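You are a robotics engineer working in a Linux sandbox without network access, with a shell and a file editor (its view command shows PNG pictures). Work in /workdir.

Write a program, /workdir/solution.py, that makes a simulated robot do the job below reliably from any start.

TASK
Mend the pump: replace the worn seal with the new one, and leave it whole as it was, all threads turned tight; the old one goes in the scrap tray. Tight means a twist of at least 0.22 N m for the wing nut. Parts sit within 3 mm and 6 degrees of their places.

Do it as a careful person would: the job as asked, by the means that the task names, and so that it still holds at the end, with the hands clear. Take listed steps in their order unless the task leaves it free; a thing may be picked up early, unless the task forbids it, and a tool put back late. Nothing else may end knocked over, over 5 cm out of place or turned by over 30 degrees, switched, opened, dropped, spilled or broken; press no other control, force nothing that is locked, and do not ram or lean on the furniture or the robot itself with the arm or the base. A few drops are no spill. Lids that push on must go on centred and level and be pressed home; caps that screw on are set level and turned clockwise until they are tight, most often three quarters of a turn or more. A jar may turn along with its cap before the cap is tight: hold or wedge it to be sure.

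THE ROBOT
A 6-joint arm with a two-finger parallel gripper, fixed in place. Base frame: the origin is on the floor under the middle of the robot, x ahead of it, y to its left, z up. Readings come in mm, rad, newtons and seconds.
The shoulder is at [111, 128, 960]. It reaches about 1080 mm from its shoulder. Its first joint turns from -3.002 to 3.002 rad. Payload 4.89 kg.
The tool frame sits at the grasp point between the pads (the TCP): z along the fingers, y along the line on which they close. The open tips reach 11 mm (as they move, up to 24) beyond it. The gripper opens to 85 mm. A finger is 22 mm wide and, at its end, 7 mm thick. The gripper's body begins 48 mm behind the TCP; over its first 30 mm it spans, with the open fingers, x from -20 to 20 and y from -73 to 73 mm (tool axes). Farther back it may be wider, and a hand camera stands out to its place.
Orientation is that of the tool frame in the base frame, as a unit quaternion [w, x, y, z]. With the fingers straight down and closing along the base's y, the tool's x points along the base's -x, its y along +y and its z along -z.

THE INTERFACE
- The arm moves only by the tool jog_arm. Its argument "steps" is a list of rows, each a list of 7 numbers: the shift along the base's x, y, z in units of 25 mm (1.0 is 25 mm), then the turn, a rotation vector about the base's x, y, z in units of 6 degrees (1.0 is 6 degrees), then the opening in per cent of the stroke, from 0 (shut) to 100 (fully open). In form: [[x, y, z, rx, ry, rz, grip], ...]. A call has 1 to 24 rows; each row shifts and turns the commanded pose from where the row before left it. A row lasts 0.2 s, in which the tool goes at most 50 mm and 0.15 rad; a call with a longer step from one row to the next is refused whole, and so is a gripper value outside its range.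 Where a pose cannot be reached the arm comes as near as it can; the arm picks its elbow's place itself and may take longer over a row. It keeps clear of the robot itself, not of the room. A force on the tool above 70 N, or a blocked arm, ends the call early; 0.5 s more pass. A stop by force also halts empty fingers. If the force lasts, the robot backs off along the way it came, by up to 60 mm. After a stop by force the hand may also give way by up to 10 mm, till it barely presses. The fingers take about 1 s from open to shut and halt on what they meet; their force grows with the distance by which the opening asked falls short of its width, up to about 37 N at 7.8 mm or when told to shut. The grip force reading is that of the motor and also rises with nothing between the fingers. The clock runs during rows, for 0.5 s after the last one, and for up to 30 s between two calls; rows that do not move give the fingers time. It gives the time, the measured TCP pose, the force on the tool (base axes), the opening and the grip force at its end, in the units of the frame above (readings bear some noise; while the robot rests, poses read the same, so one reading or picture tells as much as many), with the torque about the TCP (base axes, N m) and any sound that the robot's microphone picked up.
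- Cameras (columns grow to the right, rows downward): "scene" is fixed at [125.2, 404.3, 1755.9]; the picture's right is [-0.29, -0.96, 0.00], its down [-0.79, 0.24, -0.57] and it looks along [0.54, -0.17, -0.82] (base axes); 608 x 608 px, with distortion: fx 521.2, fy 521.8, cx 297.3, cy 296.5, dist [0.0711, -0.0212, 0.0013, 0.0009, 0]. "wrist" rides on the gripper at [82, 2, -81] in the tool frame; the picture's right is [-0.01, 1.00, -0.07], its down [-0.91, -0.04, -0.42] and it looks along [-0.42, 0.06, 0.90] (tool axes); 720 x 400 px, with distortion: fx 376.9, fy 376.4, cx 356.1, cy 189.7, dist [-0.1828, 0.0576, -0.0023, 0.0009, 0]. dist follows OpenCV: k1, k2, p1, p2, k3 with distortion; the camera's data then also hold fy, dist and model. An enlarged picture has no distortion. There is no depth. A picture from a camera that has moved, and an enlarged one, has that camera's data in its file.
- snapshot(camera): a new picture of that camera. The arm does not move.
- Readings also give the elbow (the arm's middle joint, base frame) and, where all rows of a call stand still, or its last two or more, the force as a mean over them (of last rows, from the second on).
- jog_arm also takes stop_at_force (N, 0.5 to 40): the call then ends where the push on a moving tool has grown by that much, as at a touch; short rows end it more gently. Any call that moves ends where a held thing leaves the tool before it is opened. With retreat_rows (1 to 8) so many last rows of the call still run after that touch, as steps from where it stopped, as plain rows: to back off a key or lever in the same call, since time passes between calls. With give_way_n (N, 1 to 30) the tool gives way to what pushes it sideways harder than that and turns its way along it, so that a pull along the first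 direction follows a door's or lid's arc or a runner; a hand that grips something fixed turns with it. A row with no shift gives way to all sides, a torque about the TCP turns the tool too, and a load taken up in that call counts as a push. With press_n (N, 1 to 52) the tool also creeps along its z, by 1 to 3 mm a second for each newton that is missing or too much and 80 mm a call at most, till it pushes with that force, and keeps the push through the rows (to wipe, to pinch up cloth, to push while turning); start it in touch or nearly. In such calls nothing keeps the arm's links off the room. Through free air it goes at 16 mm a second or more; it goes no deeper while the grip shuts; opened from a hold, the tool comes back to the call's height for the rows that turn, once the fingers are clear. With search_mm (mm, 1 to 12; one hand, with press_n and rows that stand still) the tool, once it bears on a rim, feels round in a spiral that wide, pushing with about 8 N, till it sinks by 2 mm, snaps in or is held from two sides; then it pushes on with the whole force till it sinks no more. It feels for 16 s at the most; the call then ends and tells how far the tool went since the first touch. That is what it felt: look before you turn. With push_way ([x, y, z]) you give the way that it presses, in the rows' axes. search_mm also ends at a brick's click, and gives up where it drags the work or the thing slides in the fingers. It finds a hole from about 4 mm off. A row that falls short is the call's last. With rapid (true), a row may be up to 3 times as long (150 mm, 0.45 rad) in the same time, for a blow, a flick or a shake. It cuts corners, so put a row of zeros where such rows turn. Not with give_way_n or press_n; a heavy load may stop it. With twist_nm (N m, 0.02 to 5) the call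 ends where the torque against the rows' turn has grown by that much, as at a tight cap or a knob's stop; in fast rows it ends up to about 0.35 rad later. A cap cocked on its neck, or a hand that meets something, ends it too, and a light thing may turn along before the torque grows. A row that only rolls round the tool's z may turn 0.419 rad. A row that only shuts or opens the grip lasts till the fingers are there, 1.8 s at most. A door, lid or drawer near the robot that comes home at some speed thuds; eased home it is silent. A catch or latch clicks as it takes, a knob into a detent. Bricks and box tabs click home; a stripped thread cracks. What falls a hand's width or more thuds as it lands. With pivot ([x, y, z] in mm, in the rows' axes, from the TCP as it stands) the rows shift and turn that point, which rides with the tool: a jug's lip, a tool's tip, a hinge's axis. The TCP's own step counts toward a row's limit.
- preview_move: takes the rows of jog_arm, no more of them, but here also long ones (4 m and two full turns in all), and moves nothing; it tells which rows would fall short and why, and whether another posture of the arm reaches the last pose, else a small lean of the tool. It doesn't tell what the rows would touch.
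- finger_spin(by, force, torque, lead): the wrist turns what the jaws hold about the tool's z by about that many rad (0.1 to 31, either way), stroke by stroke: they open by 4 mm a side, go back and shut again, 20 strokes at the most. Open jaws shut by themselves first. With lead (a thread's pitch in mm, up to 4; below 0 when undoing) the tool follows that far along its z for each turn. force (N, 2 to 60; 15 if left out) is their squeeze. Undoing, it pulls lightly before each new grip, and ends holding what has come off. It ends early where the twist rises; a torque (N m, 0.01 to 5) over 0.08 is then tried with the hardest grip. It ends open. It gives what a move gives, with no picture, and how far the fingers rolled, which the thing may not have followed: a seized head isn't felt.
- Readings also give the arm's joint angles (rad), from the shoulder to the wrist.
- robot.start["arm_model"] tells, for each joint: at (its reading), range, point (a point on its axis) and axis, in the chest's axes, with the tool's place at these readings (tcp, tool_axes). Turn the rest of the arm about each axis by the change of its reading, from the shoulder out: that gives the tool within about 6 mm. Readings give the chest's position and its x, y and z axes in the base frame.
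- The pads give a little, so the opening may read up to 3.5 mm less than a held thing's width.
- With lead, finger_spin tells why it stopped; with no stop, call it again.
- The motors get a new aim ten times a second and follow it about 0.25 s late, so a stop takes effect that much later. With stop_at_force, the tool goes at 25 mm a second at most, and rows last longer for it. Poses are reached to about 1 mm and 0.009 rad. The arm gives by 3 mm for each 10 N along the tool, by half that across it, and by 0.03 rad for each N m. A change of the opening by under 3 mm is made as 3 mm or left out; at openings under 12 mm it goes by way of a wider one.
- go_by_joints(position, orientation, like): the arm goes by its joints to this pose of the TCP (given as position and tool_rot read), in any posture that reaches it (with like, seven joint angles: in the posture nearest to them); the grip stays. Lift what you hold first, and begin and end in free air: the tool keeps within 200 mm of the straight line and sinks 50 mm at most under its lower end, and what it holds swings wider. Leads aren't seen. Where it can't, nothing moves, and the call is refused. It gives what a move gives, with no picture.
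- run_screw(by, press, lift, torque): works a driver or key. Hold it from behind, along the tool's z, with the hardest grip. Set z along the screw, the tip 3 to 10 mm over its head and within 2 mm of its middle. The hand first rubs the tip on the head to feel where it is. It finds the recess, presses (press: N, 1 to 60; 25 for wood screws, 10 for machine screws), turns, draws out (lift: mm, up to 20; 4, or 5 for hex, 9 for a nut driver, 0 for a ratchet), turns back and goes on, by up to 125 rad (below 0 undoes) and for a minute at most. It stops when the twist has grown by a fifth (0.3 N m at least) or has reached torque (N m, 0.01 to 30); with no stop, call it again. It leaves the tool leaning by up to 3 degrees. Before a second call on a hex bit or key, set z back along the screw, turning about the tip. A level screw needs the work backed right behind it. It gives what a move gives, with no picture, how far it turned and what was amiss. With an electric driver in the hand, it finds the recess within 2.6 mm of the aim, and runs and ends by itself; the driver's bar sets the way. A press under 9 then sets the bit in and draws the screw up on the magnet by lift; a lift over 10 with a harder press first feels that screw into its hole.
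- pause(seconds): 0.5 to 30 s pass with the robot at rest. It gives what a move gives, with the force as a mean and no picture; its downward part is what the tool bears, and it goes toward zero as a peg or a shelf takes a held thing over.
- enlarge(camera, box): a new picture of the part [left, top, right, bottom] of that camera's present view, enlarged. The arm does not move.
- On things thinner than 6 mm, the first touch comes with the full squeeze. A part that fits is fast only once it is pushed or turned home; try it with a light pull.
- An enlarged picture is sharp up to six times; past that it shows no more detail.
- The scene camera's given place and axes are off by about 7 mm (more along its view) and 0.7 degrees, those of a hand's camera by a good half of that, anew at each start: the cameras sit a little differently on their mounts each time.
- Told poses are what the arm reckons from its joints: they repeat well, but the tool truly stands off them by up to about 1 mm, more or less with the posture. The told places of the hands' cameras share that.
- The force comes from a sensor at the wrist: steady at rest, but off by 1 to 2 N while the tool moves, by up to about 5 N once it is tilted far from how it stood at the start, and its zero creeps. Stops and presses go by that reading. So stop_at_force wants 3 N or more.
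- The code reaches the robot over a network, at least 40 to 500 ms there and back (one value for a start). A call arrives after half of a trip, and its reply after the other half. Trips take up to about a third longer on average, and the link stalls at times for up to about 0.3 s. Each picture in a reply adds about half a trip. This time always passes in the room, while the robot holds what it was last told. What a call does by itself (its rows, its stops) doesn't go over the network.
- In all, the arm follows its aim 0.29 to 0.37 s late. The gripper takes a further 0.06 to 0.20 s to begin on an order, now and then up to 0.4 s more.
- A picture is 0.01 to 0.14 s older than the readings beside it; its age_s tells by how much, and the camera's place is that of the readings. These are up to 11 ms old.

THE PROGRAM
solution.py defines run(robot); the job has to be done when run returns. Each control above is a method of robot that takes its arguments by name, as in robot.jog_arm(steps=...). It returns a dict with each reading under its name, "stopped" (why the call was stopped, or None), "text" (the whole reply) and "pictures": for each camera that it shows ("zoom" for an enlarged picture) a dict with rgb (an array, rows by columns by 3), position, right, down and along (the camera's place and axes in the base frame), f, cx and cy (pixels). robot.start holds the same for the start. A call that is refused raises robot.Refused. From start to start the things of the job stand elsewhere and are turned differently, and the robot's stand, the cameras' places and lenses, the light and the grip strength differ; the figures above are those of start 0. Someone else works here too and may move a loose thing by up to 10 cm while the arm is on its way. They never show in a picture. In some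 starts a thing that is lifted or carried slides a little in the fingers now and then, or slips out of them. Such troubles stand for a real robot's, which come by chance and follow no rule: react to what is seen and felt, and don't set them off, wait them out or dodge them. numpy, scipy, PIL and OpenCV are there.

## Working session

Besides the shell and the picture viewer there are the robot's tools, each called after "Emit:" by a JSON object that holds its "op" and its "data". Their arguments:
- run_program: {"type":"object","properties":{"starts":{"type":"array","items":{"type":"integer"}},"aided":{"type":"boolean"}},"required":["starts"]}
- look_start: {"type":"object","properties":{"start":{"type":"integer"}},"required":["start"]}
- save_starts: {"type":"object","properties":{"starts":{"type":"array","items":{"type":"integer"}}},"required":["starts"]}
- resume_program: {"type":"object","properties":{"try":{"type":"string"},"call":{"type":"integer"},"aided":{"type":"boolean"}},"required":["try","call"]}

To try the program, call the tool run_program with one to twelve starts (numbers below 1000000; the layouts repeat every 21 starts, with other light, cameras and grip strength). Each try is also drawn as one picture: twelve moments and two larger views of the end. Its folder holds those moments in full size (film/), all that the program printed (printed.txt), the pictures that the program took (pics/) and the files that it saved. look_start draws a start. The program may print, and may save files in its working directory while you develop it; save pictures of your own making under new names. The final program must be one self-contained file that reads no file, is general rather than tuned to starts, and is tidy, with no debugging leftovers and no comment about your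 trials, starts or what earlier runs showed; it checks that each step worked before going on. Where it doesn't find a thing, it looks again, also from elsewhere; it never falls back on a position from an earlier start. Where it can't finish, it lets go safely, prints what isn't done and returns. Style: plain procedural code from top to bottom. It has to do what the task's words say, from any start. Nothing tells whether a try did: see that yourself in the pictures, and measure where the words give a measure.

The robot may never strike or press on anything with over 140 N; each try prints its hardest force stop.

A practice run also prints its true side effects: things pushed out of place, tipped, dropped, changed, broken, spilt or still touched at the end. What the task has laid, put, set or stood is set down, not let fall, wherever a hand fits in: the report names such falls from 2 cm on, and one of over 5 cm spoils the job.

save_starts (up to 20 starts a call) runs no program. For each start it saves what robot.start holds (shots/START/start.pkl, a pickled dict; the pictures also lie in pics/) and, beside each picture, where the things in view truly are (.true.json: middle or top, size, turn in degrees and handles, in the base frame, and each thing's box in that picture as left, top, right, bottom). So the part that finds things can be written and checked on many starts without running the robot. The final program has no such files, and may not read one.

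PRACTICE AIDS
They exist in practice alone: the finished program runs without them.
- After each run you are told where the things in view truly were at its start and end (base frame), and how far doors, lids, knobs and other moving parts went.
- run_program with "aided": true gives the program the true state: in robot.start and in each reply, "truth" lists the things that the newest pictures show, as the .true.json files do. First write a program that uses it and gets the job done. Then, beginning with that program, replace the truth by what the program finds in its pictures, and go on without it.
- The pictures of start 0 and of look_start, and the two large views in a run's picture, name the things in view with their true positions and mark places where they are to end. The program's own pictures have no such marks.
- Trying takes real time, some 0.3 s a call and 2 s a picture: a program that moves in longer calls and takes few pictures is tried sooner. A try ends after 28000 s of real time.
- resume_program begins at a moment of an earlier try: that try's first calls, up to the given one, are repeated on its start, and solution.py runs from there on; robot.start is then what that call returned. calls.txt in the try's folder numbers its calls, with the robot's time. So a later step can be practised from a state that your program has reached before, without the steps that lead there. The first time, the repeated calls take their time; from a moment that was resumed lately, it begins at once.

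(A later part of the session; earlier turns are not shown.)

```bash
cd /workdir && ls && ls tmp runs && cat tmp/lib1.py && cat solution.py | tail -60
```

```text
pics
runs
shots
solution.py
start0
tmp
runs:
003_start1
004_start8
005_start8
006_start5
007_start5
008_start5
009_start5
010_start5
011_start0
011_start1
011_start10
011_start11
011_start2
011_start3
011_start4
011_start5
011_start6
011_start7
011_start8
011_start9

tmp:
a.py
kin.py
lib0.py
lib1.py
m.png
mont.py
sc0.png
sc1.png
sc2.png
import numpy as np, json, time, os
from scipy.spatial.transform import Rotation as Rot
np.set_printoptions(precision=2,suppress=True,linewidth=200)
S={}; T0=time.time()
UP=np.array([0,0,1.])
def unit(v): return np.array(v,float)/np.linalg.norm(v)
def rot(v): return Rot.from_rotvec(v).as_matrix()
SK=('clock','position','tool_rot','contact_force','wrist_torque','width','grasp_force','joint angles','elbow','chest position','chest axes','mean force',"joints allow")
def note(r,tag=''):
    S['r']=r
    if 'position' in r:
        q=r['tool_rot']; S['P']=np.array(r['position']); S['R']=Rot.from_quat([q[1],q[2],q[3],q[0]]).as_matrix()
    extra=[l for l in r['text'].split('\n') if not l.startswith(SK)]
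    R=S['R']; q=r.get('joint angles',[0]*7)
    print(tag,'rt %.0f'%(time.time()-T0),'t',r.get('clock'),'P',S['P'],'lean %.1f yaw %.1f q4 %.2f q6 %.0f'%(np.degrees(np.arccos(min(1,-R[2,2]))),np.degrees(np.arctan2(-R[1,0],-R[0,0])),q[3],np.degrees(q[6])),'F',r.get('mean force',r.get('contact_force')),'T',r.get('wrist_torque'),'w',r.get('width'),'g',r.get('grasp_force'),extra or "")
    return r
def init(robot):
    S['robot']=robot; note(robot.start,'start'); S['g']=85; S['C']=S['P'].copy(); S['CR']=S['R']
def arm(p,z):
    W=p-242*z-[60,0,960]
    q1=np.arctan2(W[1],W[0])-np.arcsin(134/np.hypot(*W[:2]))
    n=np.array([-np.sin(q1),np.cos(q1),0]); a=unit(np.cross(n,z))
    return np.linalg.norm(W+100*a-134*n),n,a
def roll_of(p,R):
    a=arm(p,R[:,2])[2]; return np.arctan2(np.cross(a,R[:,0])@R[:,2],a@R[:,0])
def frame(p,z,roll):
    x=rot(z*roll)@arm(p,z)[2]; return np.column_stack([x,np.cross(z,x),z])
def lean_for(p,lim=812):
    p=np.array(p,float); n=arm(p,-UP)[1]
    for a in np.arange(0,70,0.25):
        z=rot(-n*np.radians(a))@-UP
        if arm(p,z)[0]<=lim: break
    return z
def row(d=(0,0,0),rv=(0,0,0),g=None):
    if g is not None: S['g']=g
    return [float(x) for x in list(np.array(d)/25)+list(np.degrees(rv)/6)+[S['g']/85*100]]
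def jog(rows,tag='jog',**k):
    while rows:
        r=note(S['robot'].jog_arm(steps=rows[:24],**k),tag)
        for x in rows[:24]:
            S['C']=S['C']+25*np.array(x[:3]); S['CR']=rot(np.radians(x[3:6])*6)@S['CR']
        e=S['P']-S['C']; S['C']=S['P']-np.clip(0.75*e,-1,1)
        if r['stopped'] or 'press_n' in k: S['C'][2]=S['P'][2]
        e=Rot.from_matrix(S['R']@S['CR'].T).as_rotvec(); S['CR']=rot(-np.clip(0.75*e,-0.008,0.008))@S['R']
        rows=rows[24:]
        if r['stopped']: break
    return r
def path(p0,R0,p1,R1,v=40):
    r0,r1=roll_of(p0,R0),roll_of(p1,R1)
    n=int(max(np.ceil(np.linalg.norm(p1-p0)/v),1))
    while True:
        ps=[p0+(p1-p0)*i/n for i in range(n+1)]
        Rs=[frame(ps[i],unit(R0[:,2]+(R1[:,2]-R0[:,2])*i/n),r0+(r1-r0)*i/n) for i in range(n+1)]
        rv=[Rot.from_matrix(Rs[i+1]@Rs[i].T).as_rotvec() for i in range(n)]
        if np.linalg.norm(rv,axis=1).max()<0.148: return [row(ps[i+1]-ps[i],rv[i]) for i in range(n)]
        n+=1
def go(p,R=None,g=None,v=40,still=0,**k):
    if g is not None: S['g']=g
    return jog(path(S['C'],S['CR'],np.array(p,float),S['CR'] if R is None else R,v)+[row()]*still,'go',**k)
def rel(d,**k): return go(S['C']+d,**k)
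def grip(mm,n=1): return jog([row(g=mm)]*n,'grip')
def spin(a):
    n=int(np.ceil(abs(a)/0.41)); return [row(rv=S['R'][:,2]*a/n)]*n
def snap(c='wrist'):
    r=S['robot'].snapshot(camera=c); S['truth']=r.get('truth'); return r['pictures'][c]
def zoom(c,box):
    r=S['robot'].enlarge(camera=c,box=[int(b) for b in box]); S['truth']=r.get('truth'); return r['pictures']['zoom']
def proj(p,X):
    d=np.array(X,float)-p['position']; z=d@p['along']
    return np.array([p['cx']+p['f']*(d@p['right'])/z,p['cy']+p['f']*(d@p['down'])/z])
def szoom(X,h=50):
    if 'scene' not in S: S['scene']=snap('scene')
    u=np.clip(proj(S['scene'],X),h,608-h); return zoom('scene',[u[0]-h,u[1]-h,u[0]+h,u[1]+h])
def wzoom(X,h=50):
    u=np.clip(proj(snap(),X),h,[720-h,400-h]); return zoom('wrist',[u[0]-h,u[1]-h,u[0]+h,u[1]+h])
def truth(*names):
    for t in S['truth']:
        if not names or any(n in t['name'] for n in names): print('   TRUE',*[v for k,v in t.items() if k!='box'])
def at(p,roll=0): p=np.array(p,float); return frame(p,lean_for(p),roll)
def unscrew(n,yaw):
    n=np.array(n,float); p=n+15*UP
    z=lean_for(p+10*UP,815); p=n-5*UP-20.5*z
    a=arm(p,z)[2]; w=np.array([np.cos(np.radians(yaw)),np.sin(np.radians(yaw)),0])
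    roll=np.arctan2(np.cross(a,w)@z,a@w)%np.pi
    L=3.02
    roll=min(roll,L)
    go([*S['P'][:2],1000]); go(n+70*UP,at(n+70*UP,roll),g=32)
    go(p,frame(p,z,roll),v=15)
    for i in range(10):
        jog([row(g=0)]+spin(-L-S['r']['joint angles'][6]),'turn')
        f=S['r']['contact_force'][2]; z0=S['P'][2]
        if i<3: snap(); truth('nut')
        if i>=3:
            jog([row(4*UP),row()],'pull')
            if S['r']['contact_force'][2]-S['F0']>-2.5 and S['P'][2]-z0>2: break
        p=p+UP*(roll+L)/6.1; roll=L
        h=p+24*UP; Rh=at(h,-L)
        jog([row(g=32)]+path(S['P'],S['R'],h,Rh)+[row(rv=Rh[:,2]*2*L/15)]*15,'back')
        go(p,frame(p,z,roll),v=12)
        if i<3: snap()
    rel(12*UP,v=4)
    go(n+70*UP,at(n+70*UP,-2.98)); snap(); truth('nut')
def park(x,y):
    go([x,y,1000],at([x,y,1000])); go([x,y,780],still=2); rel([0,0,-25],v=2,stop_at_force=4); grip(30); rel([0,0,50]); wzoom([x,y,750],55); truth('nut')
def down(yaw): return rot(UP*np.radians(yaw))@np.diag([-1.,1,-1])
def settle(p,R):
    for i in range(4):
        if np.linalg.norm((S['P']-p)[:2])<0.35 and abs(S['P'][2]-p[2])<1: break
        go(p,R)
def T(name):
    return [t for t in S['truth'] if name in t['name']]
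def szoom(X,h=50):
    if 'scene' not in S: S['scene']=snap('scene')
    u=np.clip(proj(S['scene'],X),h,608-h); return zoom('scene',[u[0]-h,u[1]-h,u[0]+h,u[1]+h])
def wzoom(X,h=50):
    u=np.clip(proj(snap(),X),h,[720-h,400-h]); return zoom('wrist',[u[0]-h,u[1]-h,u[0]+h,u[1]+h])
def truth(*names):
    for t in S['truth']:
        if not names or any(n in t['name'] for n in names): print('   TRUE',*[v for k,v in t.items() if k!='box'])
def at(p,roll=0): p=np.array(p,float); return frame(p,lean_for(p),roll)
def unscrew(n,yaw):
    n=np.array(n,float); p=n+15*UP
    z=lean_for(p+10*UP,815); p=n-5*UP-20.5*z
    a=arm(p,z)[2]; w=np.array([np.cos(np.radians(yaw)),np.sin(np.radians(yaw)),0])
    roll=np.arctan2(np.cross(a,w)@z,a@w)%np.pi
    L=3.02
    roll=min(roll,L)
    go([*S['P'][:2],1000]); go(n+70*UP,at(n+70*UP,roll),g=32)
    go(p,frame(p,z,roll),v=15)
    for i in range(10):
        jog([row(g=0)]+spin(-L-S['r']['joint angles'][6]),'turn')
        f=S['r']['contact_force'][2]; z0=S['P'][2]
        if i<3: snap(); truth('nut')
        if i>=3:
            jog([row(4*UP),row()],'pull')
            if S['r']['contact_force'][2]-S['F0']>-2.5 and S['P'][2]-z0>2: break
        p=p+UP*(roll+L)/6.1; roll=L
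        h=p+24*UP; Rh=at(h,-L)
        jog([row(g=32)]+path(S['P'],S['R'],h,Rh)+[row(rv=Rh[:,2]*2*L/15)]*15,'back')
        go(p,frame(p,z,roll),v=12)
        if i<3: snap()
    rel(12*UP,v=4)
    go(n+70*UP,at(n+70*UP,-2.98)); snap(); truth('nut')
def park(x,y):
    go([x,y,1000],at([x,y,1000])); go([x,y,780],still=2); rel([0,0,-25],v=2,stop_at_force=4); grip(30); rel([0,0,50]); wzoom([x,y,750],55); truth('nut')
def down(yaw): return rot(UP*np.radians(yaw))@np.diag([-1.,1,-1])
def settle(p,R):
    for i in range(4):
        if np.linalg.norm((S['P']-p)[:2])<0.35 and abs(S['P'][2]-p[2])<1: break
        go(p,R)
def T(name):
    return [t for t in S['truth'] if name in t['name']]
import pickle
def run(robot):
    init(robot); D={'start':robot.start,'survey':[],'cal':[]}
    tr=robot.start['truth']
    mo=[t for t in tr if 'motor' in t['name']][0]; k=mo['size'][2]/185; y=np.radians(mo['yaw']+90)
    c=np.array(mo['centre'])-3.6*k*np.array([np.cos(y),np.sin(y),0]); c[2]=mo['foot_top_z'][0]+204*k
    sc=robot.start['pictures']['scene']; aim=sc['position']+sc['along']*(800-sc['position'][2])/sc['along'][2]
    az0=np.arctan2(aim[1],aim[0]-60); az=np.arctan2(c[1],c[0]-60)
    for a in (az0,az-0.42,az,az+0.42):
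        u=np.array([np.cos(a),np.sin(a),0]); p=np.array([60,0,1180])+600*u
        R=rot(np.cross(u,UP)*np.radians(6))@down(np.degrees(a))
        go(p,R); D['survey'].append((S['r'],snap()))
    D['truth']=S['truth']
    for roll,off in ((0,(60,0,100)),(-2.6,(10,0,55)),(-1.3,(5,20,55)),(0,(0,-20,50)),(1.3,(15,10,60)),(2.6,(5,-10,50))):
        p=c+frame(c,-UP,0)@(np.array(off)*[1,1,-1])
        go(p,at(p,roll)); r=S['r']; u=proj(D['survey'][0][1],c)
        D['cal'].append((r,zoom('wrist',[100,20,620,400])))
    D['truth2']=S['truth']
    pickle.dump(D,open('data.pkl','wb'))
```

```bash
cd /workdir && cat tmp/kin.py tmp/mont.py; nproc; free -g; python3 -c "import cv2, scipy, numpy; print(cv2.__version__, scipy.__version__, numpy.__version__)"; cat shots/5/*.true.json | head -150; ls shots/5 shots/5/pics
```

```text
import pickle, json, numpy as np
from scipy.spatial.transform import Rotation as Rot
from scipy.optimize import least_squares
def fk(m,q,all=False):
    R=np.eye(3); t=np.zeros(3); pts=[]; ax=[]
    for a,p,d in zip(m['axis'],m['point'],np.array(q)-m['at']):
        a=np.array(a); p=np.array(p)
        pts.append(R@p+t); ax.append(R@a)
        Q=Rot.from_rotvec(a*d).as_matrix()
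        t=t+R@(p-Q@p); R=R@Q
    P=R@m['tcp']+t+[0,0,960]; T=R@np.array(m['tool_axes']).T
    return (P,T,pts,ax) if all else (P,T)
if __name__=='__main__':
    np.set_printoptions(precision=3,suppress=True)
    for s in (0,1):
        m=pickle.load(open(f'shots/{s}/start.pkl','rb'))['arm_model']
        P,T,pts,ax=fk(m,[0,0,0,0,0,np.pi/2,0],True)
        print(P,T); print(np.array(pts)); print(np.array(ax)); print(m['range'])
    print(fk(m,[0.3, 0.871, 0.0, 0.702, 1.574, 1.571, 0.3]))
    for s in range(21):
        t=json.load(open(f'shots/{s}/pics/000_scene.true.json'))['things']
        nuts=np.array([x['centre'] for x in t if x['name']=='wing nut']); c=nuts.mean(0)
        r=lambda p:round(float(np.hypot(p[0]-60,p[1])))
        seal=[x for x in t if x['name']=='new seal'][0]['centre']; tray=[x for x in t if x['name']=='tray'][0]['top']
        mo=t[0]
        print(s,'pump r',r(c),'nuts',[r(n) for n in nuts],'seal',r(seal),'tray',r(tray),'Rn %.1f'%np.linalg.norm((nuts-c)[:,:2],axis=1).mean(),mo['size'],np.round((np.degrees(np.arctan2(*(nuts-c)[:,1::-1].T))-mo['yaw'])%360))
import sys, cv2, numpy as np
# usage: mont.py out cols files...
out=sys.argv[1]; cols=int(sys.argv[2]); fs=sys.argv[3:]
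ims=[cv2.imread(f) for f in fs]
h=max(i.shape[0] for i in ims); w=max(i.shape[1] for i in ims)
rows=(len(ims)+cols-1)//cols
M=np.zeros((rows*h,cols*w,3),np.uint8)
for k,(i,f) in enumerate(zip(ims,fs)):
    i=i.copy(); p=f.split('/')
    cv2.putText(i,(p[-3][:16]+' ' if len(p)>2 else '')+p[-1][:-4],(5,16),0,0.5,(0,255,255),1)
    M[(k//cols)*h:(k//cols)*h+i.shape[0],(k%cols)*w:(k%cols)*w+i.shape[1]]=i
cv2.imwrite(out,M)
2
               total        used        free      shared  buff/cache   available
Mem:               3           0           3           0           0           3
Swap:              0           0           0
4.12.0 1.16.1 2.3.5
shots/5:
pics
start.pkl

shots/5/pics:
000_scene.json
000_scene.png
000_scene.true.json
000_wrist.json
000_wrist.png
000_wrist.true.jsoncat: 'shots/5/*.true.json': No such file or directory
```

```bash
cd /workdir && cat > tmp/v1.py <<'E'
import pickle, numpy as np, cv2, sys
rows=[]
for s in map(int,sys.argv[1:]):
    D=pickle.load(open(f'runs/011_start{s}/data.pkl','rb'))
    ims=[cv2.resize(np.array(p['rgb'])[...,::-1],(480,267),interpolation=cv2.INTER_AREA) for r,p in D['survey'][1:][::-1]]
    sc=cv2.resize(np.array(D['start']['pictures']['scene']['rgb'])[...,::-1],(267,267),interpolation=cv2.INTER_AREA)
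    rows.append(np.hstack([sc]+ims))
cv2.imwrite('tmp/m.png',np.vstack(rows))
E
python3 tmp/v1.py 0 1 2 3 4 5; python3 -c "
import json
for t in json.load(open('shots/5/pics/000_scene.true.json'))['things']: print(t)"
```

```text
{'name': 'pool pump motor', 'centre': [880.0, 236.0, 834.0], 'size': [142.0, 149.0, 185.0], 'yaw': -68.0, 'tilt': 0, 'foot_top_z': [741.0, 926.0], 'box': [271, 360, 372, 458]}
{'name': 'new seal', 'centre': [935.0, 88.0, 750.0], 'size': [29.0, 29.0, 15.0], 'yaw': 178.0, 'tilt': 0, 'foot_top_z': [743.0, 758.0], 'box': [307, 499, 329, 524]}
{'name': 'pump casing', 'centre': [871.0, 233.0, 904.0], 'size': [124.0, 152.0, 83.0], 'yaw': -68.0, 'tilt': 0, 'foot_top_z': [862.0, 945.0], 'box': [261, 319, 368, 402]}
{'name': 'wing nut', 'centre': [932.0, 258.0, 929.0], 'size': [34.0, 15.0, 21.0], 'yaw': 68.0, 'tilt': 0, 'foot_top_z': [918.0, 939.0], 'box': [353, 325, 371, 345]}
{'name': 'wing nut', 'centre': [829.0, 272.0, 927.0], 'size': [34.0, 15.0, 21.0], 'yaw': -68.0, 'tilt': 0, 'foot_top_z': [917.0, 938.0], 'box': [294, 304, 303, 325]}
{'name': 'wing nut', 'centre': [868.0, 175.0, 928.0], 'size': [34.0, 15.0, 21.0], 'yaw': -164.0, 'tilt': 0, 'foot_top_z': [918.0, 939.0], 'box': [282, 353, 308, 370]}
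{'name': 'tray', 'top': [714.0, 510.0, 745.0], 'size': [119.0, 89.0], 'yaw': -62.0}
```

View /workdir/tmp/m.png

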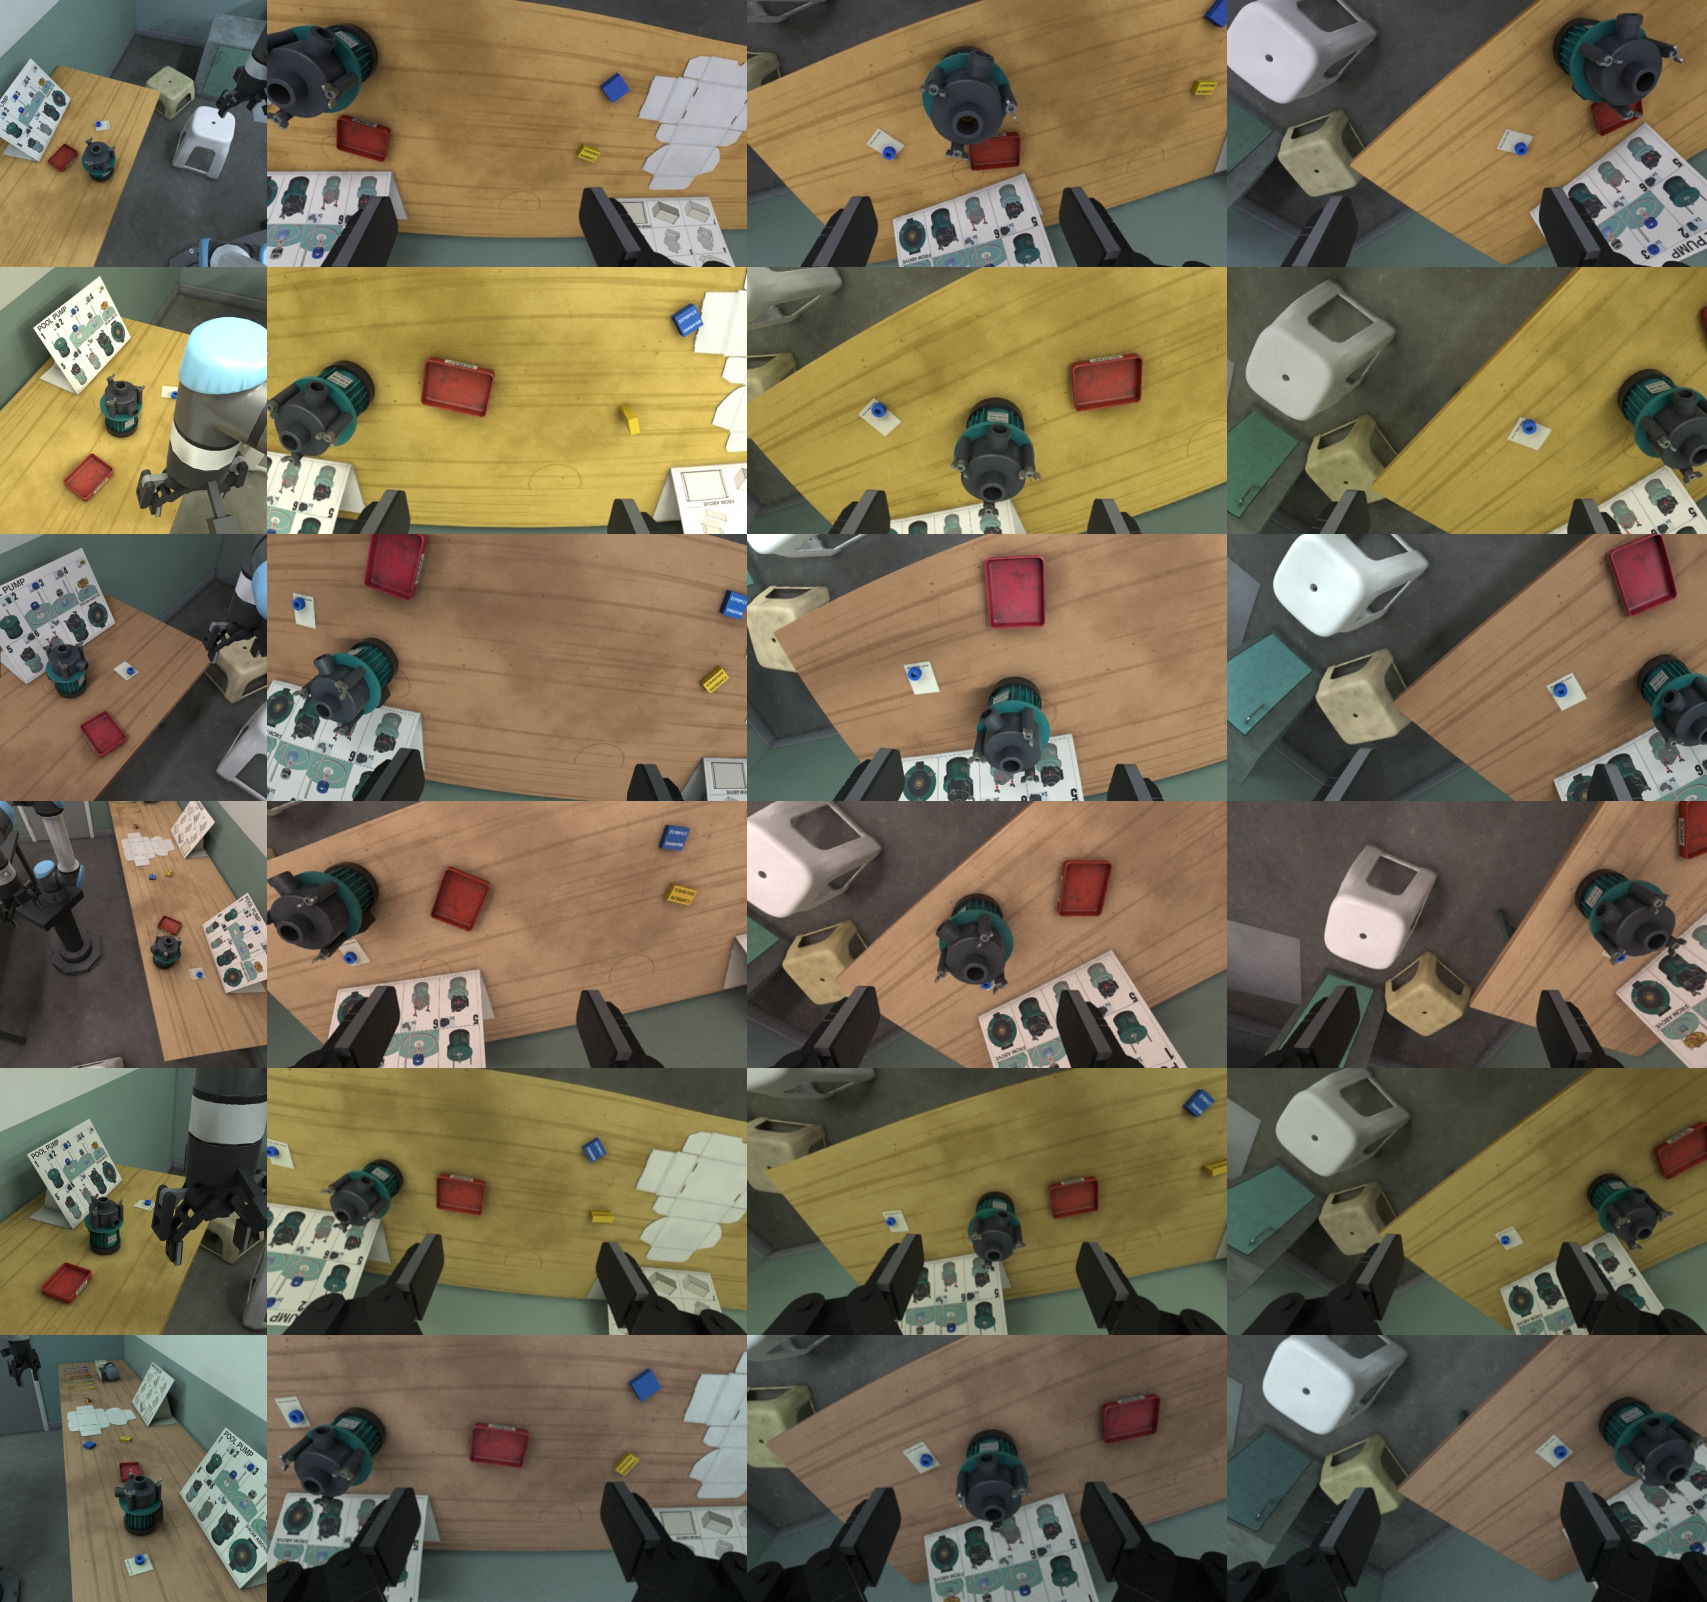

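```bash
cd /workdir && python3 tmp/v1.py 6 7 8 9 10 11 && cat > tmp/v2.py <<'E'
import pickle, numpy as np, cv2, sys
rows=[]
for s in map(int,sys.argv[1:]):
    D=pickle.load(open(f'runs/011_start{s}/data.pkl','rb'))
    ims=[np.array(p['rgb'])[...,::-1] for r,p in D['cal']]
    rows+= [np.hstack(ims[:3]),np.hstack(ims[3:])]
cv2.imwrite('tmp/m2.png',np.vstack(rows))
E
python3 tmp/v2.py 1 4
```

```text
(no output)
```

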